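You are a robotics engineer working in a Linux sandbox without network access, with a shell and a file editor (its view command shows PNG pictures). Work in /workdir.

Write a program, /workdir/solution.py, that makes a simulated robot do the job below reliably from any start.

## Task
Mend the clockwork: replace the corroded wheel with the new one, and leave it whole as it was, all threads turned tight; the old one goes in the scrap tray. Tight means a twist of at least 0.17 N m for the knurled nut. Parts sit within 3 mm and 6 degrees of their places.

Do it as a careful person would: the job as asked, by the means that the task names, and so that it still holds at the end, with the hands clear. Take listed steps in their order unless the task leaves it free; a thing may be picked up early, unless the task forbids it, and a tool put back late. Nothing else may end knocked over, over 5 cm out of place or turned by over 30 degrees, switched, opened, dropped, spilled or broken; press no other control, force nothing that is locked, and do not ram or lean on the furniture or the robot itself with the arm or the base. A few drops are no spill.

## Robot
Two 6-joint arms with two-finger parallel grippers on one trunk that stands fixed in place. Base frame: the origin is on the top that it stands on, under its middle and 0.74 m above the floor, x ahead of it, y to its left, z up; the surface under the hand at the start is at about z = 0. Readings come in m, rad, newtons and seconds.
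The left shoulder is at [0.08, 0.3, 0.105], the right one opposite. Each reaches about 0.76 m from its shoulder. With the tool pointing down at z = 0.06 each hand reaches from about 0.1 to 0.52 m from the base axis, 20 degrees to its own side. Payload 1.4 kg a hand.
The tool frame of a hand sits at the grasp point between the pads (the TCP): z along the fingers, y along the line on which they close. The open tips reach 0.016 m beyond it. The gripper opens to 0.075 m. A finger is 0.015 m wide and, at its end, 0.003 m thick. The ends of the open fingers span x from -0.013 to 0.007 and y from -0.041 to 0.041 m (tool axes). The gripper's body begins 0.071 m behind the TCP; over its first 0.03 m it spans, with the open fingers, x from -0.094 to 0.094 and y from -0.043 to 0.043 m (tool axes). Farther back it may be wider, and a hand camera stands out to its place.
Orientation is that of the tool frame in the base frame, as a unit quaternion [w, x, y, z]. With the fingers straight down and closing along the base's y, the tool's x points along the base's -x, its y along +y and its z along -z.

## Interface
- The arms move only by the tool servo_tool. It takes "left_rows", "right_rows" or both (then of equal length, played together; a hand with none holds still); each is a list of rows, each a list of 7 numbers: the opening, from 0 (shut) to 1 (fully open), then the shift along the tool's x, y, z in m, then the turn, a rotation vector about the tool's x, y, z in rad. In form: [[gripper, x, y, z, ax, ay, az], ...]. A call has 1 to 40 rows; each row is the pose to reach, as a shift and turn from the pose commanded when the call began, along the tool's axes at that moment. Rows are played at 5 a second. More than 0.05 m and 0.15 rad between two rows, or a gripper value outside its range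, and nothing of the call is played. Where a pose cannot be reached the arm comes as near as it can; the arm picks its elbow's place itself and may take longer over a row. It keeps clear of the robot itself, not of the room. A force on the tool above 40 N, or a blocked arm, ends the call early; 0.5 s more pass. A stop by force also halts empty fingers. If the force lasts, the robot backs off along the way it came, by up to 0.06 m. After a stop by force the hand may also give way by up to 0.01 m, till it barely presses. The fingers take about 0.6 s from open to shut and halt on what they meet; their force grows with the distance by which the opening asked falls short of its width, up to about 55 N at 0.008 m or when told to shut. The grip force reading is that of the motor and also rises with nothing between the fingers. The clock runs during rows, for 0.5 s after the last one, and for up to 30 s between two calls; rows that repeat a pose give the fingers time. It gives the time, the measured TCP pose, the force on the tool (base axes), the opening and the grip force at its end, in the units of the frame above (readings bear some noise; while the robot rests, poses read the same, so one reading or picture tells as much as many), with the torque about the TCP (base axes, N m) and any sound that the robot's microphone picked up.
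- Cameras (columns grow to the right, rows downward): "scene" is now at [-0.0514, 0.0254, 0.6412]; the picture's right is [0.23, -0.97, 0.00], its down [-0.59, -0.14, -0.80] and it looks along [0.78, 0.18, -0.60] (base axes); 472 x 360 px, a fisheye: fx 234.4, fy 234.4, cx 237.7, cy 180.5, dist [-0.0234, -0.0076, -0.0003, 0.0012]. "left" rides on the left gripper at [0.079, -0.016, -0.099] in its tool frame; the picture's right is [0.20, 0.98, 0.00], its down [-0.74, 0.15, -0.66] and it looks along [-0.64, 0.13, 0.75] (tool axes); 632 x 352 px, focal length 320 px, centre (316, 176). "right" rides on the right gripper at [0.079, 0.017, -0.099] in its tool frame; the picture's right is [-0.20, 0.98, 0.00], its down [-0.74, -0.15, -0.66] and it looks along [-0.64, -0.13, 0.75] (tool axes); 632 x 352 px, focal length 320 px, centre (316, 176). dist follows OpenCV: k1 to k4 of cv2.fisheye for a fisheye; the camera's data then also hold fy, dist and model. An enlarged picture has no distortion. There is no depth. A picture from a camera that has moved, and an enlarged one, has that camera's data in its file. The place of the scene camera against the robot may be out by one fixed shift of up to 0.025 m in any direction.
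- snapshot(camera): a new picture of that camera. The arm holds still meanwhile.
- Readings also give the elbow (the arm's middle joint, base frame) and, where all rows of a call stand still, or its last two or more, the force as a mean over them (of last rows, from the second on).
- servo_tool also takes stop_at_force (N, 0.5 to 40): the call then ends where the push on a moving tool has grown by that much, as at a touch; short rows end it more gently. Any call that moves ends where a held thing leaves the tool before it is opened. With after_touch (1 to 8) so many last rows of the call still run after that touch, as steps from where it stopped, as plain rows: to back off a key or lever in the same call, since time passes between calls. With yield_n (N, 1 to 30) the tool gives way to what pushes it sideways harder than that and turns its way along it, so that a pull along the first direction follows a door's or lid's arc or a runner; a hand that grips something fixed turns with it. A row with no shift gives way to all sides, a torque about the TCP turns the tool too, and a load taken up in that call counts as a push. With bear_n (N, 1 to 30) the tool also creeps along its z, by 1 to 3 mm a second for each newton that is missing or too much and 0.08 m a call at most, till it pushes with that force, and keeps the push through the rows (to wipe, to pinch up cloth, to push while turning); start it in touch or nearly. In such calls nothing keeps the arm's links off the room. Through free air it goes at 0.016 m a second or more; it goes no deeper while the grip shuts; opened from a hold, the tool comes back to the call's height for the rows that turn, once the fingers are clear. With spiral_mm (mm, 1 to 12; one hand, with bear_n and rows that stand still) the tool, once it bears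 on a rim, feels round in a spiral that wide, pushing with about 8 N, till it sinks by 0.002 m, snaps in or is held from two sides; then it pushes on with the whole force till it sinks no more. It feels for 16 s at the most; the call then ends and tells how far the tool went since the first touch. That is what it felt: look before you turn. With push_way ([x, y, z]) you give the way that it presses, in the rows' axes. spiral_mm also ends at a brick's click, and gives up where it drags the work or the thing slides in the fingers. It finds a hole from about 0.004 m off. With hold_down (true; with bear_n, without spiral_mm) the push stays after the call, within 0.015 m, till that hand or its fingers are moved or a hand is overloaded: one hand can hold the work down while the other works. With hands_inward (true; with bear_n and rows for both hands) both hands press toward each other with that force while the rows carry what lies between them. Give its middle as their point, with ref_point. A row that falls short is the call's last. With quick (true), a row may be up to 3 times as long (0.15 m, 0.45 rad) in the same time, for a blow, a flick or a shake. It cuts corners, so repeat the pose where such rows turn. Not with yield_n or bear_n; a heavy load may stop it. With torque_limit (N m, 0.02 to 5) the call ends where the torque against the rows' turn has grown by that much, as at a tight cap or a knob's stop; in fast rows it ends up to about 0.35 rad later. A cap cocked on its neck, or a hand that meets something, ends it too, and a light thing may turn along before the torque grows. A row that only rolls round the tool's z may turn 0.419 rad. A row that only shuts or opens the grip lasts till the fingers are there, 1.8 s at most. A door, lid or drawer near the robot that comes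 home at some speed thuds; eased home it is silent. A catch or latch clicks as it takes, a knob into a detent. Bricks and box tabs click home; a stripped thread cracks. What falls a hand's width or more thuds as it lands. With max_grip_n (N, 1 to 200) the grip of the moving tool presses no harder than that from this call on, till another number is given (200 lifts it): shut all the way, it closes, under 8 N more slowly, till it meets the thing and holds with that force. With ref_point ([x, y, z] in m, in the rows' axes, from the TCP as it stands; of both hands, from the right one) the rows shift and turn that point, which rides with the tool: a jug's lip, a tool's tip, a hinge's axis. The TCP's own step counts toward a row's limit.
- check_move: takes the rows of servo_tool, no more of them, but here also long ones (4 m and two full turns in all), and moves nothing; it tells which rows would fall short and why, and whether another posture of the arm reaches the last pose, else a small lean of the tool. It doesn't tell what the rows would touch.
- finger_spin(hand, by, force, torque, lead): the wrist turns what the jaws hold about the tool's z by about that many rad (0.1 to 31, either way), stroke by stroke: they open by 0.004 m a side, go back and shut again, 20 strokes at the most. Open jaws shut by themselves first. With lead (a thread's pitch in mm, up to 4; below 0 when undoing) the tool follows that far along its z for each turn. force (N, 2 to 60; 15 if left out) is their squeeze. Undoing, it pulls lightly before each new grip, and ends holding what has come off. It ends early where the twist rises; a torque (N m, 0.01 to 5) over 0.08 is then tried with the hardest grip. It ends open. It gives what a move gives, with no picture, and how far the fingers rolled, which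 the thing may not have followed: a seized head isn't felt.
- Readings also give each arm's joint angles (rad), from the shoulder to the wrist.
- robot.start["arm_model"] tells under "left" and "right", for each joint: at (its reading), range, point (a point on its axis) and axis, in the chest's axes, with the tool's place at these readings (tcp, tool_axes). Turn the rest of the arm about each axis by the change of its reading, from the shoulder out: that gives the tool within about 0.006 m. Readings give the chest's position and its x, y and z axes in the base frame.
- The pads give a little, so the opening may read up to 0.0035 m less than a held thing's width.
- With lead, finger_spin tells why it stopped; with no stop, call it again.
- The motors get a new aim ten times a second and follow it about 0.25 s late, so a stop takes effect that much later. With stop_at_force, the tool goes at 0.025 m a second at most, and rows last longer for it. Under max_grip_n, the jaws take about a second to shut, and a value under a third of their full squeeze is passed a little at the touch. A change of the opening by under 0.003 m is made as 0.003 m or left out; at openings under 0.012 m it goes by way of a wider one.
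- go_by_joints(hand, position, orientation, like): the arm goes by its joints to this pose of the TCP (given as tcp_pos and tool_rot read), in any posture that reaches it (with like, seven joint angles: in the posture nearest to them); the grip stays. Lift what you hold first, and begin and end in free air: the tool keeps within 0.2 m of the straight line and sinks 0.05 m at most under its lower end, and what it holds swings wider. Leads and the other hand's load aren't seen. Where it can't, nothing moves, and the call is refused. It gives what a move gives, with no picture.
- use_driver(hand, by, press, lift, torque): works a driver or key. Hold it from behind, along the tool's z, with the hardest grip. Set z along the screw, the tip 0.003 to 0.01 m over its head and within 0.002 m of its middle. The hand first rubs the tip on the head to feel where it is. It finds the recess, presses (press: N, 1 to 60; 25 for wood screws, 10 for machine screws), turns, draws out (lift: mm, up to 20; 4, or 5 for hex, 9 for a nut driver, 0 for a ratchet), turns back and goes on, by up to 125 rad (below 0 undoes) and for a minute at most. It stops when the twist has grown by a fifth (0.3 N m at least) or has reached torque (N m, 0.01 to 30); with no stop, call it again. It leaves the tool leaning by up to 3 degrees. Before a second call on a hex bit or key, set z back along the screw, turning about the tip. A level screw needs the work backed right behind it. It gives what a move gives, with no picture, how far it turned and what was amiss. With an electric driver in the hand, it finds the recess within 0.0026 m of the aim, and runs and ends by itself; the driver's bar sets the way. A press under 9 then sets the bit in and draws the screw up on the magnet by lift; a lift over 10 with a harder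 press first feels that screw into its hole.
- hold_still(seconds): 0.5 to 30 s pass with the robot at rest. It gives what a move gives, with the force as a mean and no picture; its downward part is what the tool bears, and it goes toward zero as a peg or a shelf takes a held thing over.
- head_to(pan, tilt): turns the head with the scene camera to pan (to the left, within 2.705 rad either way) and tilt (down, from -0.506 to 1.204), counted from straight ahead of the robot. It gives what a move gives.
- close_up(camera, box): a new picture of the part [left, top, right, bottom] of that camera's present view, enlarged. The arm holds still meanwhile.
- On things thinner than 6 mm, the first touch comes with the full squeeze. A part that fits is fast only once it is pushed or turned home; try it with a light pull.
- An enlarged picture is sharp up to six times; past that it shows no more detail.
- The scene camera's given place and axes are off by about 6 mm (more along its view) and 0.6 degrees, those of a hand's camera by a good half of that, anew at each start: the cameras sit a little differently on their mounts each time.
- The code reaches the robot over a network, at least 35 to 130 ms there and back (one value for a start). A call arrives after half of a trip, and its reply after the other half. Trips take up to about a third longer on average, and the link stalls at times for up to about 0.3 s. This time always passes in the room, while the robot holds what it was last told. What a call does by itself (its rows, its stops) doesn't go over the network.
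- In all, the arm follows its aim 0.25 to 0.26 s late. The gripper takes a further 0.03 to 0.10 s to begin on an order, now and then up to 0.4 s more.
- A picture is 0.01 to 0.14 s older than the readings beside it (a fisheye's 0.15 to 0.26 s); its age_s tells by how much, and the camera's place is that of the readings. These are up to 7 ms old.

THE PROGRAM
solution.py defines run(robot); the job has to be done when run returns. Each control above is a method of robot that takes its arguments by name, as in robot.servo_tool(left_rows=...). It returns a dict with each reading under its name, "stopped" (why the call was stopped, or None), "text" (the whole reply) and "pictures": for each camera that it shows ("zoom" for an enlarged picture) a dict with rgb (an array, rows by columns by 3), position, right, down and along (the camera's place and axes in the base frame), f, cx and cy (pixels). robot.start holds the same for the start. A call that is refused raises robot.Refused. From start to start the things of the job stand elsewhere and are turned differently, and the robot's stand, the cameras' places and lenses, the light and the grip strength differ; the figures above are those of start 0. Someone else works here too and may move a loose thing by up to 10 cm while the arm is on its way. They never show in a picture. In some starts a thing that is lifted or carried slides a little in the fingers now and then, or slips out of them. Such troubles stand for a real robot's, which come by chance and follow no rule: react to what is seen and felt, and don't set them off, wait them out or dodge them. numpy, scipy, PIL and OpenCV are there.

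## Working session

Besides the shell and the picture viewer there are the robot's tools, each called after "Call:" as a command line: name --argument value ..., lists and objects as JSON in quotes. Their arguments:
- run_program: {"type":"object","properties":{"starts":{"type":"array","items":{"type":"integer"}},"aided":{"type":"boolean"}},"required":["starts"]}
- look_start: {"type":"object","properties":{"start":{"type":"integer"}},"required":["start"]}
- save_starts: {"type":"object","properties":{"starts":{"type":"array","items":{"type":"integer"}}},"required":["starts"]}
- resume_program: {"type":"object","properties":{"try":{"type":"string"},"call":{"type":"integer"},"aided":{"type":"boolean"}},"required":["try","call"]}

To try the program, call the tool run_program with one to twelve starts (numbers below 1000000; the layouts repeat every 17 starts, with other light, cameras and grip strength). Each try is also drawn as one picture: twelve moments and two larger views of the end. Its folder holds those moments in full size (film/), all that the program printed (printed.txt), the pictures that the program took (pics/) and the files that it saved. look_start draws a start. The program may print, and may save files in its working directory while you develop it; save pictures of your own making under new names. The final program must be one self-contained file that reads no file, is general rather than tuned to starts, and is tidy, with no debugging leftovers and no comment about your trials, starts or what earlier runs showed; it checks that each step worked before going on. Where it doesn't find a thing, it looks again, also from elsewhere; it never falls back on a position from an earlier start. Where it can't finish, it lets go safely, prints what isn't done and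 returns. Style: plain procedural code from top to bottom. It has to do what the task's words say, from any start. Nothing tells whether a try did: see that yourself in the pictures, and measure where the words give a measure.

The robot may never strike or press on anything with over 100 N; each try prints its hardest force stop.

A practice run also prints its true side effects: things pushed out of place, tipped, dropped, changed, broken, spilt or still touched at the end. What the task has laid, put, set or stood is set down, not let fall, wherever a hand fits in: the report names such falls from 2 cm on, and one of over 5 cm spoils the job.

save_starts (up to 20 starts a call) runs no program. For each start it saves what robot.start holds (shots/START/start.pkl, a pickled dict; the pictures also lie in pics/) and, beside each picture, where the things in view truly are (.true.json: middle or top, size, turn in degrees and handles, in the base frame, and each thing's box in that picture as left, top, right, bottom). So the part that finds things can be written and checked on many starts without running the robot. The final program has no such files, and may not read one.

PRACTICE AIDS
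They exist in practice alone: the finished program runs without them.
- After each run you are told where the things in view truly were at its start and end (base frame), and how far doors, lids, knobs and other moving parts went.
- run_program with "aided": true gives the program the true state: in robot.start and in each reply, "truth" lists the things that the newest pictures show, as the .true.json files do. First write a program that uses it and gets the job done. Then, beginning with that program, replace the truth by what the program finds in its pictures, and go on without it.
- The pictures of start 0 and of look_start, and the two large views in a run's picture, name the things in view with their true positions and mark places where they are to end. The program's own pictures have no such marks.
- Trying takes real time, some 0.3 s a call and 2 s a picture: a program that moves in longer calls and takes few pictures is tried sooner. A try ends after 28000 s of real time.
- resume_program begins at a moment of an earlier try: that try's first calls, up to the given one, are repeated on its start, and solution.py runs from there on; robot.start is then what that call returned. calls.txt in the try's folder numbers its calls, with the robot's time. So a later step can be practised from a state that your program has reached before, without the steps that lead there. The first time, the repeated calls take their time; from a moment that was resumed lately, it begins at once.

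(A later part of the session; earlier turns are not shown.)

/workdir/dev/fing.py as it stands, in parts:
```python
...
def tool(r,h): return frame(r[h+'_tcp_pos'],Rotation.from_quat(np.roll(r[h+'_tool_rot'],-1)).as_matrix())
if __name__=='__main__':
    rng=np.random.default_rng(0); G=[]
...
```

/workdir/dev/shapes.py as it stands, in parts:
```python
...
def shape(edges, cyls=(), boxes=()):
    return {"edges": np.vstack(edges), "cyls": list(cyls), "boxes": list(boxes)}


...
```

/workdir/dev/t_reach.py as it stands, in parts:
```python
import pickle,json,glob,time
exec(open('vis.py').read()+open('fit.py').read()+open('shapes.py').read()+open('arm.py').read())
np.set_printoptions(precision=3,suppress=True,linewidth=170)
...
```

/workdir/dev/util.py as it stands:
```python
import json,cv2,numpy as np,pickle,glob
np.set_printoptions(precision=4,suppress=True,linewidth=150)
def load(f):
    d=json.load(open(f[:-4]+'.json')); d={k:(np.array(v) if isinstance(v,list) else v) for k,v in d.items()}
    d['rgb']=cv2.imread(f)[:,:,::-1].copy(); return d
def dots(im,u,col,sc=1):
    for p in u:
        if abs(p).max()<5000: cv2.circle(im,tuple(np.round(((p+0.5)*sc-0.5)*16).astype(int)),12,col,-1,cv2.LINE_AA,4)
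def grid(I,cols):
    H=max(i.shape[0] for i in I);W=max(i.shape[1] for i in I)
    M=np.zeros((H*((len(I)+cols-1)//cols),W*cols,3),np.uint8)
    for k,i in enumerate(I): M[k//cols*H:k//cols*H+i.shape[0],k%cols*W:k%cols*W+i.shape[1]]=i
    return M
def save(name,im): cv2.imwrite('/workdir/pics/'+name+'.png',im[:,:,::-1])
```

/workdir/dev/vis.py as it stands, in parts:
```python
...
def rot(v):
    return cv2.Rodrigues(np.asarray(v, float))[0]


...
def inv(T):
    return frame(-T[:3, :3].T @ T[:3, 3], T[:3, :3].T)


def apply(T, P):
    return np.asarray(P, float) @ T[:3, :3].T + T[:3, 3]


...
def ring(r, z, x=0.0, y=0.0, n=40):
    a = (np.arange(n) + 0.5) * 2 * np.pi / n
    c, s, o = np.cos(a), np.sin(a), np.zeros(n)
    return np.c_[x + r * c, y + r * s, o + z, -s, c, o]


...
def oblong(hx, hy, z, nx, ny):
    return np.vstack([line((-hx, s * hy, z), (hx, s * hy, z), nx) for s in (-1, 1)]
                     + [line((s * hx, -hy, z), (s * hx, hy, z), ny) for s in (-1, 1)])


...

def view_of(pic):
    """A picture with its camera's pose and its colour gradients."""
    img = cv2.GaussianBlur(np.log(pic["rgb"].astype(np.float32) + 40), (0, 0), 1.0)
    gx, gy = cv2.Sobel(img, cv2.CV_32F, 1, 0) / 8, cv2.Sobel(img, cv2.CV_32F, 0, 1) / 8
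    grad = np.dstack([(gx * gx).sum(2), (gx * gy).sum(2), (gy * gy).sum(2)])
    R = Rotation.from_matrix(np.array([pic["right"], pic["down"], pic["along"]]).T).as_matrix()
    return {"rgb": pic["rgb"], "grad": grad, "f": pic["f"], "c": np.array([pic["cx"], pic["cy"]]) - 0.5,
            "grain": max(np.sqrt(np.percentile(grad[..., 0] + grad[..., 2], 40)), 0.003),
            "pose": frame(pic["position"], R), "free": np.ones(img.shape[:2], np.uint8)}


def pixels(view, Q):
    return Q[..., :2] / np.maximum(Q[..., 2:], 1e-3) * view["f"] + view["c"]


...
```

Call:
run_program --starts '[22,23,24,25,26,28,29,30,32,33]'

```text
start 22: the program ran to its end; ended at 10 s after 12 calls; force stops 0; side effects: none; picture: runs/013_start22/film.png
truly, at the start (base frame, m): movement stand middle [0.275, 0.239, 0.048], turned -112.0 degrees; spring barrel middle [0.301, 0.271, 0.043], turned -112.0 degrees; third wheel middle [0.272, 0.214, 0.059], turned -112.0 degrees; escape wheel middle [0.247, 0.193, 0.066], turned -112.0 degrees; new wheel middle [0.168, 0.002, 0.013], turned -52.0 degrees; dial bridge middle [0.275, 0.239, 0.09], turned -112.0 degrees; knurled nut middle [0.308, 0.32, 0.091], turned -112.0 degrees; knurled nut middle [0.242, 0.157, 0.091], turned -112.0 degrees; corroded wheel middle [0.267, 0.251, 0.052], turned -112.0 degrees; movement scrap top [0.445, 0.53, 0.004], turned -90.0 degrees; lens board middle [0.35, -0.26, 0.037], turned 0.0 degrees; card carrier middle [0.44, -0.26, 0.029], turned 0.0 degrees; eye hood middle [0.249, -0.26, 0.031], turned 0.0 degrees; dividing fin middle [0.24, -0.4, 0.03], turned -90.0 degrees; scrap tray middle [0.445, 0.53, 0.011], turned -90.0 degrees; leaflet middle [0.643, 0.158, 0.133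], turned -88.0 degrees
truly, at the end (base frame, m): movement stand middle [0.275, 0.239, 0.048], turned -112.0 degrees; spring barrel middle [0.301, 0.271, 0.043], turned -112.0 degrees; third wheel middle [0.272, 0.214, 0.059], turned -112.0 degrees; escape wheel middle [0.247, 0.193, 0.066], turned -112.0 degrees; new wheel middle [0.168, 0.002, 0.013], turned -52.0 degrees; dial bridge middle [0.275, 0.239, 0.09], turned -112.0 degrees; knurled nut middle [0.308, 0.32, 0.091], turned -112.0 degrees; knurled nut middle [0.242, 0.157, 0.091], turned -112.0 degrees; corroded wheel middle [0.267, 0.251, 0.052], turned -112.0 degrees; movement scrap top [0.445, 0.53, 0.004], turned -90.0 degrees; dividing fin middle [0.24, -0.4, 0.03], turned -90.0 degrees; eye hood middle [0.249, -0.26, 0.031], turned 0.0 degrees; lens board middle [0.35, -0.26, 0.037], turned 0.0 degrees; scrap tray middle [0.445, 0.53, 0.011], turned -90.0 degrees; slide rail middle [0.48, -0.545, 0.011], turned -90.0 degrees; card carrier middle [0.44, -0.26, 0.029], turned 0.0 degrees

start 23: the program ran to its end; ended at 11 s after 12 calls; force stops 0; side effects: none; picture: runs/013_start23/film.png
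truly, at the start (base frame, m): movement stand middle [0.3, -0.017, 0.048], turned -82.0 degrees; spring barrel middle [0.307, 0.025, 0.043], turned -82.0 degrees; third wheel middle [0.31, -0.039, 0.059], turned -82.0 degrees; escape wheel middle [0.298, -0.071, 0.066], turned -82.0 degrees; new wheel middle [0.176, -0.239, 0.014], turned 113.0 degrees; dial bridge middle [0.3, -0.017, 0.09], turned -82.0 degrees; knurled nut middle [0.288, 0.071, 0.091], turned -82.0 degrees; knurled nut middle [0.312, -0.104, 0.091], turned -82.0 degrees; corroded wheel middle [0.287, -0.009, 0.052], turned -82.0 degrees; movement scrap top [0.445, 0.28, 0.004], turned -90.0 degrees; scrap tray middle [0.445, 0.28, 0.011], turned -90.0 degrees; peg board middle [0.291, -0.27, 0.012], turned -116.0 degrees; dinner candle middle [0.45, 0.45, 0.038], turned -90.0 degrees; short candle cup middle [0.34, 0.465, 0.018], turned -90.0 degrees; dinner candle middle [0.45, 0.51, 0.038], turned -90.0 degrees; lens board middle [0.35, -0.51, 0.037], turned 0.0 degrees
truly, at the end (base frame, m): movement stand middle [0.3, -0.017, 0.048], turned -82.0 degrees; spring barrel middle [0.307, 0.025, 0.043], turned -82.0 degrees; third wheel middle [0.31, -0.039, 0.059], turned -82.0 degrees; escape wheel middle [0.298, -0.071, 0.066], turned -82.0 degrees; new wheel middle [0.176, -0.239, 0.014], turned 113.0 degrees; dial bridge middle [0.3, -0.017, 0.09], turned -82.0 degrees; knurled nut middle [0.288, 0.071, 0.091], turned -82.0 degrees; knurled nut middle [0.312, -0.104, 0.091], turned -82.0 degrees; corroded wheel middle [0.287, -0.009, 0.052], turned -82.0 degrees; movement scrap top [0.445, 0.28, 0.004], turned -90.0 degrees; eye hood middle [0.249, -0.51, 0.031], turned 0.0 degrees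; drip pan middle [0.24, 0.461, 0.005], turned -90.0 degrees; drip pan middle [0.24, 0.543, 0.005], turned -90.0 degrees; dividing fin middle [0.24, -0.65, 0.03], turned -90.0 degrees; lens board middle [0.35, -0.51, 0.037], turned 0.0 degrees; short candle cup middle [0.34, 0.465, 0.018], turned -90.0 degrees

start 24: the program ran to its end; ended at 10 s after 12 calls; force stops 0; side effects: none; picture: runs/013_start24/film.png
truly, at the start (base frame, m): movement stand middle [0.23, 0.073, 0.048], turned -108.0 degrees; spring barrel middle [0.253, 0.108, 0.043], turned -108.0 degrees; third wheel middle [0.229, 0.049, 0.059], turned -108.0 degrees; escape wheel middle [0.205, 0.025, 0.066], turned -108.0 degrees; new wheel middle [0.283, -0.309, 0.025], turned -169.0 degrees; dial bridge middle [0.23, 0.073, 0.09], turned -108.0 degrees; knurled nut middle [0.256, 0.157, 0.091], turned -108.0 degrees; knurled nut middle [0.203, -0.011, 0.091], turned -108.0 degrees; corroded wheel middle [0.221, 0.085, 0.052], turned -108.0 degrees; movement scrap top [0.445, 0.28, 0.004], turned -90.0 degrees; scrap tray middle [0.445, 0.28, 0.011], turned -90.0 degrees; peg board middle [0.277, -0.276, 0.012], turned -120.0 degrees; dinner candle middle [0.45, 0.45, 0.038], turned -90.0 degrees; short candle cup middle [0.34, 0.465, 0.018], turned -90.0 degrees; dinner candle middle [0.45, 0.51, 0.038], turned -90.0 degrees; lens board middle [0.35, -0.51, 0.037], turned 0.0 degrees
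truly, at the end (base frame, m): movement stand middle [0.23, 0.073, 0.048], turned -108.0 degrees; spring barrel middle [0.253, 0.108, 0.043], turned -108.0 degrees; third wheel middle [0.229, 0.049, 0.059], turned -108.0 degrees; escape wheel middle [0.205, 0.025, 0.066], turned -108.0 degrees; new wheel middle [0.283, -0.309, 0.025], turned -169.0 degrees; dial bridge middle [0.23, 0.073, 0.09], turned -108.0 degrees; knurled nut middle [0.256, 0.157, 0.091], turned -108.0 degrees; knurled nut middle [0.203, -0.011, 0.091], turned -108.0 degrees; corroded wheel middle [0.221, 0.085, 0.052], turned -108.0 degrees; movement scrap top [0.445, 0.28, 0.004], turned -90.0 degrees; drip pan middle [0.24, 0.461, 0.005], turned -90.0 degrees; eye hood middle [0.249, -0.51, 0.031], turned 0.0 degrees; drip pan middle [0.24, 0.543, 0.005], turned -90.0 degrees; dividing fin middle [0.24, -0.65, 0.03], turned -90.0 degrees; short candle cup middle [0.34, 0.465, 0.018], turned -90.0 degrees; short candle cup middle [0.34, 0.54, 0.018], turned -90.0 degrees

start 25: the program ran to its end; ended at 10 s after 12 calls; force stops 0; side effects: none; picture: runs/013_start25/film.png
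truly, at the start (base frame, m): movement stand middle [0.251, -0.053, 0.048], turned -8.0 degrees; spring barrel middle [0.212, -0.036, 0.043], turned -8.0 degrees; new wheel middle [0.302, -0.279, 0.013], turned 131.0 degrees; dial bridge middle [0.251, -0.053, 0.09], turned -8.0 degrees; knurled nut middle [0.163, -0.041, 0.091], turned -8.0 degrees; knurled nut middle [0.338, -0.065, 0.091], turned -8.0 degrees; corroded wheel middle [0.24, -0.064, 0.052], turned -8.0 degrees; movement scrap top [0.445, 0.18, 0.004], turned -90.0 degrees; dinner candle middle [0.45, 0.35, 0.038], turned -90.0 degrees; short candle cup middle [0.34, 0.365, 0.018], turned -90.0 degrees; dinner candle middle [0.45, 0.41, 0.038], turned -90.0 degrees; candle holder block middle [0.45, 0.41, 0.011], turned -90.0 degrees; scrap tray middle [0.445, 0.18, 0.011], turned -90.0 degrees; peg board middle [0.33, -0.375, 0.012], turned -90.0 degrees; short candle cup middle [0.34, 0.44, 0.018], turned -90.0 degrees; dinner candle middle [0.45, 0.47, 0.038], turned -90.0 degrees
truly, at the end (base frame, m): movement stand middle [0.251, -0.053, 0.048], turned -8.0 degrees; spring barrel middle [0.212, -0.036, 0.043], turned -8.0 degrees; new wheel middle [0.302, -0.279, 0.013], turned 131.0 degrees; dial bridge middle [0.251, -0.053, 0.09], turned -8.0 degrees; knurled nut middle [0.163, -0.041, 0.091], turned -8.0 degrees; knurled nut middle [0.338, -0.065, 0.091], turned -8.0 degrees; corroded wheel middle [0.24, -0.064, 0.052], turned -8.0 degrees; movement scrap top [0.445, 0.18, 0.004], turned -90.0 degrees; drip pan middle [0.24, 0.443, 0.005], turned -90.0 degrees; drip pan middle [0.24, 0.525, 0.005], turned -90.0 degrees; drip pan middle [0.24, 0.361, 0.005], turned -90.0 degrees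; eye hood middle [0.249, -0.61, 0.031], turned 0.0 degrees; short candle cup middle [0.34, 0.44, 0.018], turned -90.0 degrees; tall candle cup middle [0.34, 0.515, 0.023], turned -90.0 degrees; short candle cup middle [0.34, 0.365, 0.018], turned -90.0 degrees; lens board middle [0.35, -0.61, 0.037], turned 0.0 degrees

start 26: the program ran to its end; ended at 10 s after 12 calls; force stops 0; side effects: none; picture: runs/013_start26/film.png
truly, at the start (base frame, m): movement stand middle [0.286, 0.308, 0.048], turned -94.0 degrees; spring barrel middle [0.301, 0.347, 0.043], turned -94.0 degrees; third wheel middle [0.291, 0.284, 0.059], turned -94.0 degrees; escape wheel middle [0.274, 0.256, 0.066], turned -94.0 degrees; new wheel middle [0.258, -0.007, 0.014], turned 112.0 degrees; dial bridge middle [0.286, 0.308, 0.09], turned -94.0 degrees; knurled nut middle [0.28, 0.221, 0.091], turned -94.0 degrees; corroded wheel middle [0.275, 0.318, 0.052], turned -94.0 degrees; movement scrap top [0.445, 0.53, 0.004], turned -90.0 degrees; lens board middle [0.35, -0.26, 0.037], turned 0.0 degrees; card carrier middle [0.44, -0.26, 0.029], turned 0.0 degrees; eye hood middle [0.249, -0.26, 0.031], turned 0.0 degrees; dividing fin middle [0.24, -0.4, 0.03], turned -90.0 degrees; leaflet middle [0.61, 0.164, 0.133], turned -90.0 degrees; scrap tray middle [0.445, 0.53, 0.011], turned -90.0 degrees; slide rail middle [0.48, -0.545, 0.011], turned -90.0 degrees
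truly, at the end (base frame, m): movement stand middle [0.286, 0.308, 0.048], turned -94.0 degrees; spring barrel middle [0.301, 0.347, 0.043], turned -94.0 degrees; third wheel middle [0.291, 0.284, 0.059], turned -94.0 degrees; escape wheel middle [0.274, 0.256, 0.066], turned -94.0 degrees; new wheel middle [0.258, -0.007, 0.014], turned 112.0 degrees; dial bridge middle [0.286, 0.308, 0.09], turned -94.0 degrees; knurled nut middle [0.292, 0.396, 0.091], turned -94.0 degrees; knurled nut middle [0.28, 0.221, 0.091], turned -94.0 degrees; corroded wheel middle [0.275, 0.318, 0.052], turned -94.0 degrees; movement scrap top [0.445, 0.53, 0.004], turned -90.0 degrees; dividing fin middle [0.24, -0.4, 0.03], turned -90.0 degrees; eye hood middle [0.249, -0.26, 0.031], turned 0.0 degrees; lens board middle [0.35, -0.26, 0.037], turned 0.0 degrees; scrap tray middle [0.445, 0.53, 0.011], turned -90.0 degrees; slide rail middle [0.48, -0.545, 0.011], turned -90.0 degrees; dinner candle middle [0.45, 0.7, 0.038], turned -90.0 degrees

start 28: the program ran to its end; ended at 10 s after 12 calls; force stops 0; side effects: none; picture: runs/013_start28/film.png
truly, at the start (base frame, m): movement stand middle [0.263, 0.078, 0.048], turned -147.0 degrees; third wheel middle [0.247, 0.06, 0.059], turned -147.0 degrees; escape wheel middle [0.213, 0.057, 0.066], turned -147.0 degrees; new wheel middle [0.134, -0.148, 0.013], turned -175.0 degrees; dial bridge middle [0.263, 0.078, 0.09], turned -147.0 degrees; knurled nut middle [0.337, 0.125, 0.091], turned -147.0 degrees; knurled nut middle [0.189, 0.031, 0.091], turned -147.0 degrees; corroded wheel middle [0.264, 0.093, 0.052], turned -147.0 degrees; movement scrap top [0.341, 0.293, 0.004], turned -7.0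 degrees; lens board middle [0.35, -0.36, 0.037], turned 0.0 degrees; scrap tray middle [0.341, 0.293, 0.011], turned -7.0 degrees; card carrier middle [0.44, -0.36, 0.029], turned 0.0 degrees; eye hood middle [0.249, -0.36, 0.031], turned 0.0 degrees; leaflet middle [0.556, 0.155, 0.133], turned -86.0 degrees; peg board middle [0.277, -0.135, 0.012], turned -114.0 degrees; dinner candle middle [0.45, 0.6, 0.038], turned -90.0 degrees
truly, at the end (base frame, m): movement stand middle [0.263, 0.078, 0.048], turned -147.0 degrees; third wheel middle [0.247, 0.06, 0.059], turned -147.0 degrees; escape wheel middle [0.213, 0.057, 0.066], turned -147.0 degrees; new wheel middle [0.134, -0.148, 0.013], turned -175.0 degrees; dial bridge middle [0.263, 0.078, 0.09], turned -147.0 degrees; knurled nut middle [0.337, 0.125, 0.091], turned -147.0 degrees; knurled nut middle [0.189, 0.031, 0.091], turned -147.0 degrees; corroded wheel middle [0.264, 0.093, 0.052], turned -147.0 degrees; movement scrap top [0.341, 0.293, 0.004], turned -7.0 degrees; dividing fin middle [0.24, -0.5, 0.03], turned -90.0 degrees; eye hood middle [0.249, -0.36, 0.031], turned 0.0 degrees; short candle cup middle [0.34, 0.615, 0.018], turned -90.0 degrees; lens board middle [0.35, -0.36, 0.037], turned 0.0 degrees; scrap tray middle [0.341, 0.293, 0.011], turned -7.0 degrees; dinner candle middle [0.45, 0.6, 0.038], turned -90.0 degrees; card carrier middle [0.44, -0.36, 0.029], turned 0.0 degrees

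start 29: the program ran to its end; ended at 10 s after 12 calls; force stops 0; side effects: none; picture: runs/013_start29/film.png
truly, at the start (base frame, m): movement stand middle [0.278, -0.018, 0.048], turned -81.0 degrees; spring barrel middle [0.284, 0.024, 0.043], turned -81.0 degrees; third wheel middle [0.287, -0.04, 0.059], turned -81.0 degrees; escape wheel middle [0.276, -0.072, 0.066], turned -81.0 degrees; new wheel middle [0.372, -0.224, 0.014], turned -46.0 degrees; dial bridge middle [0.278, -0.017, 0.09], turned -81.0 degrees; knurled nut middle [0.265, 0.07, 0.091], turned -81.0 degrees; knurled nut middle [0.291, -0.105, 0.091], turned -81.0 degrees; corroded wheel middle [0.264, -0.01, 0.052], turned -81.0 degrees; movement scrap top [0.445, 0.28, 0.004], turned -90.0 degrees; scrap tray middle [0.445, 0.28, 0.011], turned -90.0 degrees; peg board middle [0.343, -0.286, 0.012], turned -86.0 degrees; dinner candle middle [0.45, 0.45, 0.038], turned -90.0 degrees; short candle cup middle [0.34, 0.465, 0.018], turned -90.0 degrees; dinner candle middle [0.45, 0.51, 0.038], turned -90.0 degrees; lens board middle [0.35, -0.51, 0.037], turned 0.0 degrees
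truly, at the end (base frame, m): movement stand middle [0.278, -0.018, 0.048], turned -81.0 degrees; spring barrel middle [0.284, 0.024, 0.043], turned -81.0 degrees; escape wheel middle [0.276, -0.072, 0.066], turned -81.0 degrees; new wheel middle [0.372, -0.224, 0.014], turned -46.0 degrees; dial bridge middle [0.278, -0.017, 0.09], turned -81.0 degrees; knurled nut middle [0.265, 0.07, 0.091], turned -81.0 degrees; knurled nut middle [0.291, -0.105, 0.091], turned -81.0 degrees; corroded wheel middle [0.264, -0.01, 0.052], turned -81.0 degrees; movement scrap top [0.445, 0.28, 0.004], turned -90.0 degrees; eye hood middle [0.249, -0.51, 0.031], turned 0.0 degrees; drip pan middle [0.24, 0.461, 0.005], turned -90.0 degrees; drip pan middle [0.24, 0.543, 0.005], turned -90.0 degrees; lens board middle [0.35, -0.51, 0.037], turned 0.0 degrees; short candle cup middle [0.34, 0.465, 0.018], turned -90.0 degrees; short candle cup middle [0.34, 0.54, 0.018], turned -90.0 degrees; tall candle cup middle [0.34, 0.615, 0.023], turned -90.0 degrees

start 30: the program ran to its end; ended at 11 s after 12 calls; force stops 0; side effects: none; picture: runs/013_start30/film.png
truly, at the start (base frame, m): movement stand middle [0.414, 0.149, 0.048], turned -88.0 degrees; spring barrel middle [0.425, 0.189, 0.043], turned -88.0 degrees; third wheel middle [0.421, 0.126, 0.059], turned -88.0 degrees; escape wheel middle [0.406, 0.095, 0.066], turned -88.0 degrees; new wheel middle [0.225, 0.278, 0.013], turned -77.0 degrees; dial bridge middle [0.414, 0.149, 0.09], turned -88.0 degrees; knurled nut middle [0.411, 0.237, 0.091], turned -88.0 degrees; knurled nut middle [0.416, 0.061, 0.091], turned -88.0 degrees; corroded wheel middle [0.401, 0.158, 0.052], turned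 -88.0 degrees; movement scrap top [0.445, 0.53, 0.004], turned -90.0 degrees; lens board middle [0.35, -0.26, 0.037], turned 0.0 degrees; card carrier middle [0.44, -0.26, 0.029], turned 0.0 degrees; eye hood middle [0.249, -0.26, 0.031], turned 0.0 degrees; dividing fin middle [0.24, -0.4, 0.03], turned -90.0 degrees; leaflet middle [0.639, 0.34, 0.133], turned -90.0 degrees; scrap tray middle [0.445, 0.53, 0.011], turned -90.0 degrees
truly, at the end (base frame, m): movement stand middle [0.414, 0.149, 0.048], turned -88.0 degrees; spring barrel middle [0.425, 0.189, 0.043], turned -88.0 degrees; third wheel middle [0.421, 0.126, 0.059], turned -88.0 degrees; escape wheel middle [0.406, 0.095, 0.066], turned -88.0 degrees; new wheel middle [0.225, 0.278, 0.013], turned -77.0 degrees; dial bridge middle [0.414, 0.149, 0.09], turned -88.0 degrees; knurled nut middle [0.411, 0.237, 0.091], turned -88.0 degrees; knurled nut middle [0.416, 0.061, 0.091], turned -88.0 degrees; corroded wheel middle [0.401, 0.158, 0.052], turned -88.0 degrees; movement scrap top [0.445, 0.53, 0.004], turned -90.0 degrees; dividing fin middle [0.24, -0.4, 0.03], turned -90.0 degrees; eye hood middle [0.249, -0.26, 0.031], turned 0.0 degrees; lens board middle [0.35, -0.26, 0.037], turned 0.0 degrees; scrap tray middle [0.445, 0.53, 0.011], turned -90.0 degrees; slide rail middle [0.48, -0.545, 0.011], turned -90.0 degrees; card carrier middle [0.44, -0.26, 0.029], turned 0.0 degrees

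start 32: the program ran to its end; ended at 10 s after 12 calls; force stops 0; side effects: none; picture: runs/013_start32/film.png
truly, at the start (base frame, m): movement stand middle [0.203, 0.06, 0.048], turned -21.0 degrees; spring barrel middle [0.17, 0.085, 0.043], turned -21.0 degrees; escape wheel middle [0.249, 0.033, 0.066], turned -21.0 degrees; new wheel middle [0.191, -0.094, 0.013], turned 62.0 degrees; dial bridge middle [0.203, 0.06, 0.09], turned -21.0 degrees; knurled nut middle [0.12, 0.091, 0.091], turned -21.0 degrees; knurled nut middle [0.285, 0.029, 0.091], turned -21.0 degrees; corroded wheel middle [0.19, 0.052, 0.052], turned -21.0 degrees; movement scrap top [0.445, 0.28, 0.004], turned -90.0 degrees; scrap tray middle [0.445, 0.28, 0.011], turned -90.0 degrees; peg board middle [0.323, -0.191, 0.012], turned -98.0 degrees; dinner candle middle [0.45, 0.45, 0.038], turned -90.0 degrees; short candle cup middle [0.34, 0.465, 0.018], turned -90.0 degrees; dinner candle middle [0.45, 0.51, 0.038], turned -90.0 degrees; lens board middle [0.35, -0.51, 0.037], turned 0.0 degrees; card carrier middle [0.44, -0.51, 0.029], turned 0.0 degrees
truly, at the end (base frame, m): movement stand middle [0.203, 0.06, 0.048], turned -21.0 degrees; spring barrel middle [0.17, 0.085, 0.043], turned -21.0 degrees; escape wheel middle [0.249, 0.033, 0.066], turned -21.0 degrees; new wheel middle [0.191, -0.094, 0.013], turned 62.0 degrees; dial bridge middle [0.203, 0.06, 0.09], turned -21.0 degrees; knurled nut middle [0.12, 0.091, 0.091], turned -21.0 degrees; knurled nut middle [0.285, 0.029, 0.091], turned -21.0 degrees; corroded wheel middle [0.19, 0.052, 0.052], turned -21.0 degrees; movement scrap top [0.445, 0.28, 0.004], turned -90.0 degrees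; eye hood middle [0.249, -0.51, 0.031], turned 0.0 degrees; drip pan middle [0.24, 0.461, 0.005], turned -90.0 degrees; drip pan middle [0.24, 0.543, 0.005], turned -90.0 degrees; dividing fin middle [0.24, -0.65, 0.03], turned -90.0 degrees; short candle cup middle [0.34, 0.465, 0.018], turned -90.0 degrees; short candle cup middle [0.34, 0.54, 0.018], turned -90.0 degrees; lens board middle [0.35, -0.51, 0.037], turned 0.0 degrees

start 33: the program ran to its end; ended at 9 s after 12 calls; force stops 0; side effects: none; picture: runs/013_start33/film.png
truly, at the start (base frame, m): movement stand middle [0.21, 0.01, 0.048], turned -84.0 degrees; spring barrel middle [0.218, 0.051, 0.043], turned -84.0 degrees; escape wheel middle [0.207, -0.044, 0.066], turned -84.0 degrees; new wheel middle [0.222, -0.31, 0.025], turned -105.0 degrees; dial bridge middle [0.21, 0.01, 0.09], turned -84.0 degrees; knurled nut middle [0.201, 0.098, 0.091], turned -84.0 degrees; knurled nut middle [0.219, -0.077, 0.091], turned -84.0 degrees; corroded wheel middle [0.197, 0.018, 0.052], turned -84.0 degrees; movement scrap top [0.445, 0.28, 0.004], turned -90.0 degrees; scrap tray middle [0.445, 0.28, 0.011], turned -90.0 degrees; dinner candle middle [0.45, 0.45, 0.038], turned -90.0 degrees; peg board middle [0.254, -0.302, 0.012], turned -60.0 degrees; short candle cup middle [0.34, 0.465, 0.018], turned -90.0 degrees; dinner candle middle [0.45, 0.51, 0.038], turned -90.0 degrees; lens board middle [0.35, -0.51, 0.037], turned 0.0 degrees; candle holder block middle [0.45, 0.51, 0.011], turned -90.0 degrees
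truly, at the end (base frame, m): movement stand middle [0.21, 0.01, 0.048], turned -84.0 degrees; spring barrel middle [0.218, 0.051, 0.043], turned -84.0 degrees; escape wheel middle [0.207, -0.044, 0.066], turned -84.0 degrees; new wheel middle [0.222, -0.31, 0.025], turned -105.0 degrees; dial bridge middle [0.21, 0.01, 0.09], turned -84.0 degrees; knurled nut middle [0.201, 0.098, 0.091], turned -84.0 degrees; knurled nut middle [0.219, -0.077, 0.091], turned -84.0 degrees; corroded wheel middle [0.197, 0.018, 0.052], turned -84.0 degrees; movement scrap top [0.445, 0.28, 0.004], turned -90.0 degrees; drip pan middle [0.24, 0.461, 0.005], turned -90.0 degrees; eye hood middle [0.249, -0.51, 0.031], turned 0.0 degrees; drip pan middle [0.24, 0.543, 0.005], turned -90.0 degrees; dividing fin middle [0.24, -0.65, 0.03], turned -90.0 degrees; short candle cup middle [0.34, 0.465, 0.018], turned -90.0 degrees; short candle cup middle [0.34, 0.54, 0.018], turned -90.0 degrees; lens board middle [0.35, -0.51, 0.037], turned 0.0 degrees
```

```bash
cd /workdir/dev; cat > scene.py <<'E'


# ---------------------------------------------------------------- the table as the head sees it

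CELL = 0.0015
GRID = np.stack(np.meshgrid(np.arange(0.02, 0.57, CELL), np.arange(-0.52, 0.64, CELL), indexing="ij"), -1)


def top_view(views, z):
    """The pictures laid on the level plane at height z, each cell from the picture that has it nearest its middle."""
    P = np.dstack([GRID, np.full(GRID.shape[:2], z)])
    rgb, best = np.zeros(P.shape, np.uint8), np.ones(P.shape[:2])
    for view in views:
        u = pixels(view, apply(inv(view["pose"]), P)).astype(np.float32)
        off = np.abs(2 * u / (np.array(view["free"].shape[::-1]) - 1) - 1).max(2)
        rgb[off < best] = cv2.remap(view["rgb"], u[..., 0], u[..., 1], cv2.INTER_LINEAR)[off < best]
        best = np.minimum(best, off)
    return rgb
E
cat > t_scene.py <<'E'
import pickle,json,glob,time,sys
exec(open('vis.py').read()+open('fit.py').read()+open('shapes.py').read()+open('arm.py').read()+open('scene.py').read())
from util import load,grid,save
def surveys():
    for d in sorted(glob.glob('/workdir/runs/01[23]_start*')):
        s=int(d.split('start')[1]); T={}
        for f in glob.glob(f'/workdir/shots/{s%17}/pics/*.true.json'):
            for t in json.load(open(f))['things']: T.setdefault(t['name'],t)
        yield s,[view_of(load(f)) for f in sorted(glob.glob(d+'/pics/*zoom.png'))],T
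if __name__=='__main__':
    I=[]
    for s,V,T in surveys():
        t=time.time(); im=top_view(V,0.0)[::-1,::-1].copy(); cv2.putText(im,str(s),(3,14),0,.5,(255,255,0),1); I.append(cv2.resize(im,None,fx=.66,fy=.66,interpolation=cv2.INTER_AREA))
    print(time.time()-t, V[0]['f'])
    save('m',grid(I,3))
E
python3 t_scene.py
```

```text
0.1748790740966797 526.1
```

View /workdir/pics/m.png

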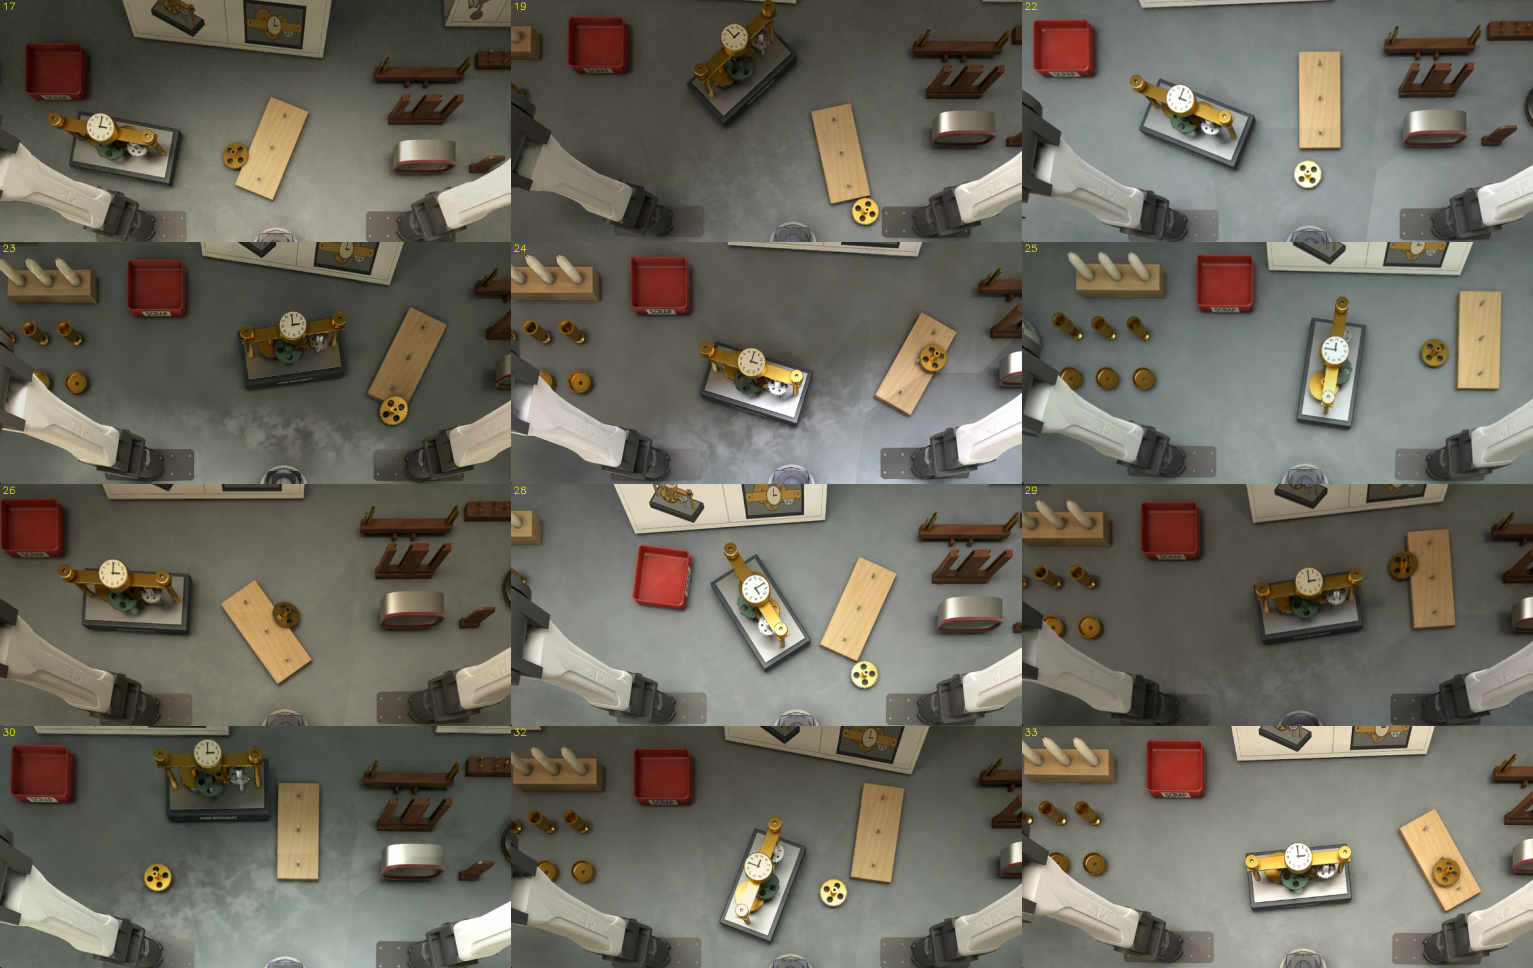

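```bash
cd /workdir/dev; cat > scene.py <<'E'


# ---------------------------------------------------------------- the table as the head sees it

CELL = 0.0016
GRID = np.stack(np.meshgrid(np.arange(0.02, 0.57, CELL), np.arange(-0.54, 0.66, CELL), indexing="ij"), -1)


def top_view(views, z):
    """The pictures laid on the level plane at height z, each cell from the picture that has it nearest its middle."""
    P = np.dstack([GRID, np.full(GRID.shape[:2], z)])
    rgb, best = np.zeros(P.shape, np.uint8), np.ones(P.shape[:2])
    for view in views:
        u = pixels(view, apply(inv(view["pose"]), P)).astype(np.float32)
        off = np.abs(2 * u / (np.array(view["free"].shape[::-1]) - 1) - 1).max(2)
        rgb[off < best] = cv2.remap(view["rgb"], u[..., 0], u[..., 1], cv2.INTER_LINEAR)[off < best]
        best = np.minimum(best, off)
    return rgb


def edge_maps(rgb):
    """For 12 directions, how clearly an edge of the top view runs that way at each cell."""
    grad = gradients(rgb, 0.7)
    total = grad[..., 0] + grad[..., 2] + 1e-12
    clear = total / (total + 0.035 ** 2)
    maps = []
    for a in np.arange(12) * np.pi / 12:
        across = grad @ np.float32([np.cos(a) ** 2, -np.sin(2 * a), np.sin(a) ** 2])
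        maps.append(cv2.GaussianBlur(clear * (across / total) ** 6 - 0.2 * clear, (0, 0), 0.8))
    return maps


def scan(views, E, yaws, count):
    """The likeliest places (x, y, yaw) on the table for the level edges E."""
    stride = 1 if len(yaws) == 1 else 2
    level = np.round(E[:, 2] / 0.012)
    maps = {k: [np.pad(m, 90) for m in edge_maps(top_view(views, E[level == k, 2].mean()))] for k in set(level)}
    h, w = GRID.shape[:2]
    best, turn = np.full(GRID[::stride, ::stride, 0].shape, -1.0), np.zeros(GRID[::stride, ::stride, 0].shape)
    for yaw in yaws:
        cells = np.round(E[:, :3] @ rot((0, 0, yaw)).T / CELL).astype(int) + 90
        ways = np.round((np.arctan2(E[:, 4], E[:, 3]) + yaw) * 12 / np.pi).astype(int) % 12
        score = np.zeros(best.shape, np.float32)
        for (i, j, _), way, k in zip(cells, ways, level):
            score += maps[k][way][i:i + h:stride, j:j + w:stride]
        turn[score > best] = yaw
        best = np.maximum(best, score)
    places = []
    for _ in range(count):
        i = np.unravel_index(best.argmax(), best.shape)
        p = GRID[::stride, ::stride][i]
        places.append((*p, turn[i], best[i] / len(E)))
        best[np.linalg.norm(GRID[::stride, ::stride] - p, axis=2) < 0.02] = -1
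    return places


def find_tray(views):
    """Middle of the red scrap tray, or None."""
    rgb = top_view(views, 0.018).astype(np.float32) + 10
    red = (rgb[..., 0] > 1.8 * rgb[..., 1]) & (rgb[..., 1] < 1.25 * rgb[..., 2])
    red = cv2.morphologyEx(red.astype(np.uint8), cv2.MORPH_CLOSE, np.ones((5, 5), np.uint8))
    for contour in sorted(cv2.findContours(red, cv2.RETR_EXTERNAL, cv2.CHAIN_APPROX_SIMPLE)[0], key=cv2.contourArea)[::-1]:
        (j, i), sides, _ = cv2.minAreaRect(contour)
        if 0.095 < min(sides) * CELL and max(sides) * CELL < 0.145:
            return GRID[0, 0] + np.array([i, j]) * CELL
    return None


def bare_table(views):
    """Mask of the cells where the table is bare."""
    rgb = top_view(views, 0.0)
    colour = cv2.GaussianBlur(np.log(rgb.astype(np.float32) + 10), (0, 0), 1.5)
    tint = colour - colour.mean(2, keepdims=True)
    grad = gradients(rgb, 1.0)
    bare = (np.linalg.norm(tint - np.median(tint, (0, 1)), axis=2) < 0.15) & (grad[..., 0] + grad[..., 2] < 0.05 ** 2)
    bare = cv2.erode((bare & rgb.any(2)).astype(np.uint8), np.ones((5, 5), np.uint8))
    _, label, stats, _ = cv2.connectedComponentsWithStats(bare, connectivity=4)
    return (bare > 0) & (stats[label, cv2.CC_STAT_AREA] * CELL ** 2 > 0.03)
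E
python3 - <<'E'
import re
s=open('vis.py').read()
s=s.replace('''def view_of(pic):
    """A picture with its camera's pose and its colour gradients."""
    img = cv2.GaussianBlur(np.log(pic["rgb"].astype(np.float32) + 40), (0, 0), 1.0)
    gx, gy = cv2.Sobel(img, cv2.CV_32F, 1, 0) / 8, cv2.Sobel(img, cv2.CV_32F, 0, 1) / 8
    grad = np.dstack([(gx * gx).sum(2), (gx * gy).sum(2), (gy * gy).sum(2)])
''','''def gradients(rgb, blur):
    img = cv2.GaussianBlur(np.log(rgb.astype(np.float32) + 40), (0, 0), blur)
    gx, gy = cv2.Sobel(img, cv2.CV_32F, 1, 0) / 8, cv2.Sobel(img, cv2.CV_32F, 0, 1) / 8
    return np.dstack([(gx * gx).sum(2), (gx * gy).sum(2), (gy * gy).sum(2)])


def view_of(pic):
    """A picture with its camera's pose and its colour gradients."""
    grad = gradients(pic["rgb"], 1.0)
''').replace('np.ones(img.shape[:2], np.uint8)','np.ones(grad.shape[:2], np.uint8)')
open('vis.py','w').write(s)
s=open('t_scene.py').read()
s=s[:s.index("if __name__")]+'''if __name__=='__main__':
    I=[]
    E=np.vstack([oblong(0.0996, 0.0495, 0.0267, 16, 8), oblong(0.11, 0.0599, 0.0217, 12, 6), oblong(0.0997,0.0117,0.085,12,1), ring(0.026,0.0975,n=20)])
    Ew=np.vstack([ring(0.0293,0.003,n=40)])
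    for s,V,T in surveys():
        t=time.time(); p=scan(V,E,np.arange(0,np.pi,0.04),2); t1=time.time()-t
        w=scan(V,Ew,[0],4); tr=find_tray(V); b=bare_table(V)
        c=T['movement stand']; e=np.array(p[0][:2])-c['centre'][:2]
        print(s,'stand',(e*1000).round(), ((np.degrees(p[0][2])-c['yaw']+90)%180-90).round(1), '%.2f %.2f'%(p[0][3],p[1][3]), 'tray',None if tr is None else ((tr-T['scrap tray']['centre'][:2])*1000).round(),
           'wheel',[(int(np.hypot(*(np.array(q[:2])-T['new wheel']['centre'][:2]))*1000),round(float(q[3]),2)) for q in w],'%.1f %.1f'%(t1,time.time()-t))
        im=top_view(V,0.0); im[b]=im[b]//2+np.uint8([0,70,0]); im=im[::-1,::-1].copy(); cv2.putText(im,str(s),(3,14),0,.5,(255,255,0),1); I.append(cv2.resize(im,None,fx=.5,fy=.5,interpolation=cv2.INTER_AREA))
    save('m',grid(I,3))
'''
open('t_scene.py','w').write(s)
E
python3 t_scene.py
```

```text
17 stand [-1. 19.] 0.2 0.44 0.30 tray [-2. 18.] wheel [(326, 0.64), (14, 0.57), (354, 0.25), (278, 0.24)] 1.2 1.8
19 stand [7. 1.] -1.1 0.38 0.22 tray [ 7. -0.] wheel [(496, 0.67), (8, 0.67), (435, 0.29), (458, 0.25)] 1.3 1.9
22 stand [ 4. -1.] 0.8 0.40 0.30 tray [ 1. -0.] wheel [(11, 0.69), (327, 0.64), (306, 0.27), (331, 0.27)] 1.2 1.7
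23 stand [ 8. -5.] 0.5 0.31 0.26 tray [ 4. -3.] wheel [(295, 0.62), (704, 0.58), (17, 0.47), (125, 0.24)] 1.3 1.8
24 stand [8. 8.] 1.3 0.41 0.23 tray [ 9. 12.] wheel [(402, 0.59), (788, 0.58), (23, 0.58), (649, 0.25)] 1.3 1.9
25 stand [ 9. -7.] -0.1 0.46 0.33 tray [14. -6.] wheel [(22, 0.67), (208, 0.63), (641, 0.6), (722, 0.58)] 1.1 1.6
26 stand [6. 6.] 1.1 0.31 0.24 tray [ 2. 26.] wheel [(402, 0.55), (12, 0.55), (360, 0.26), (272, 0.22)] 1.1 1.6
28 stand [ 3. -7.] -0.9 0.48 0.34 tray [ 4. -5.] wheel [(14, 0.64), (302, 0.63), (174, 0.27), (443, 0.25)] 1.1 1.7
29 stand [1. 9.] -0.5 0.34 0.24 tray [ 3. 14.] wheel [(213, 0.62), (716, 0.55), (11, 0.43), (800, 0.28)] 1.1 1.7
30 stand [-0. -7.] -2.6 0.32 0.26 tray [ 1. -2.] wheel [(2, 0.67), (302, 0.65), (535, 0.24), (614, 0.22)] 1.1 1.7
32 stand [-4.  5.] 1.4 0.48 0.31 tray [-6.  7.] wheel [(2, 0.7), (181, 0.63), (568, 0.6), (649, 0.27)] 1.2 1.9
33 stand [8. 0.] 0.3 0.42 0.26 tray [12.  3.] wheel [(325, 0.64), (781, 0.59), (19, 0.53), (864, 0.27)] 1.2 1.8
```

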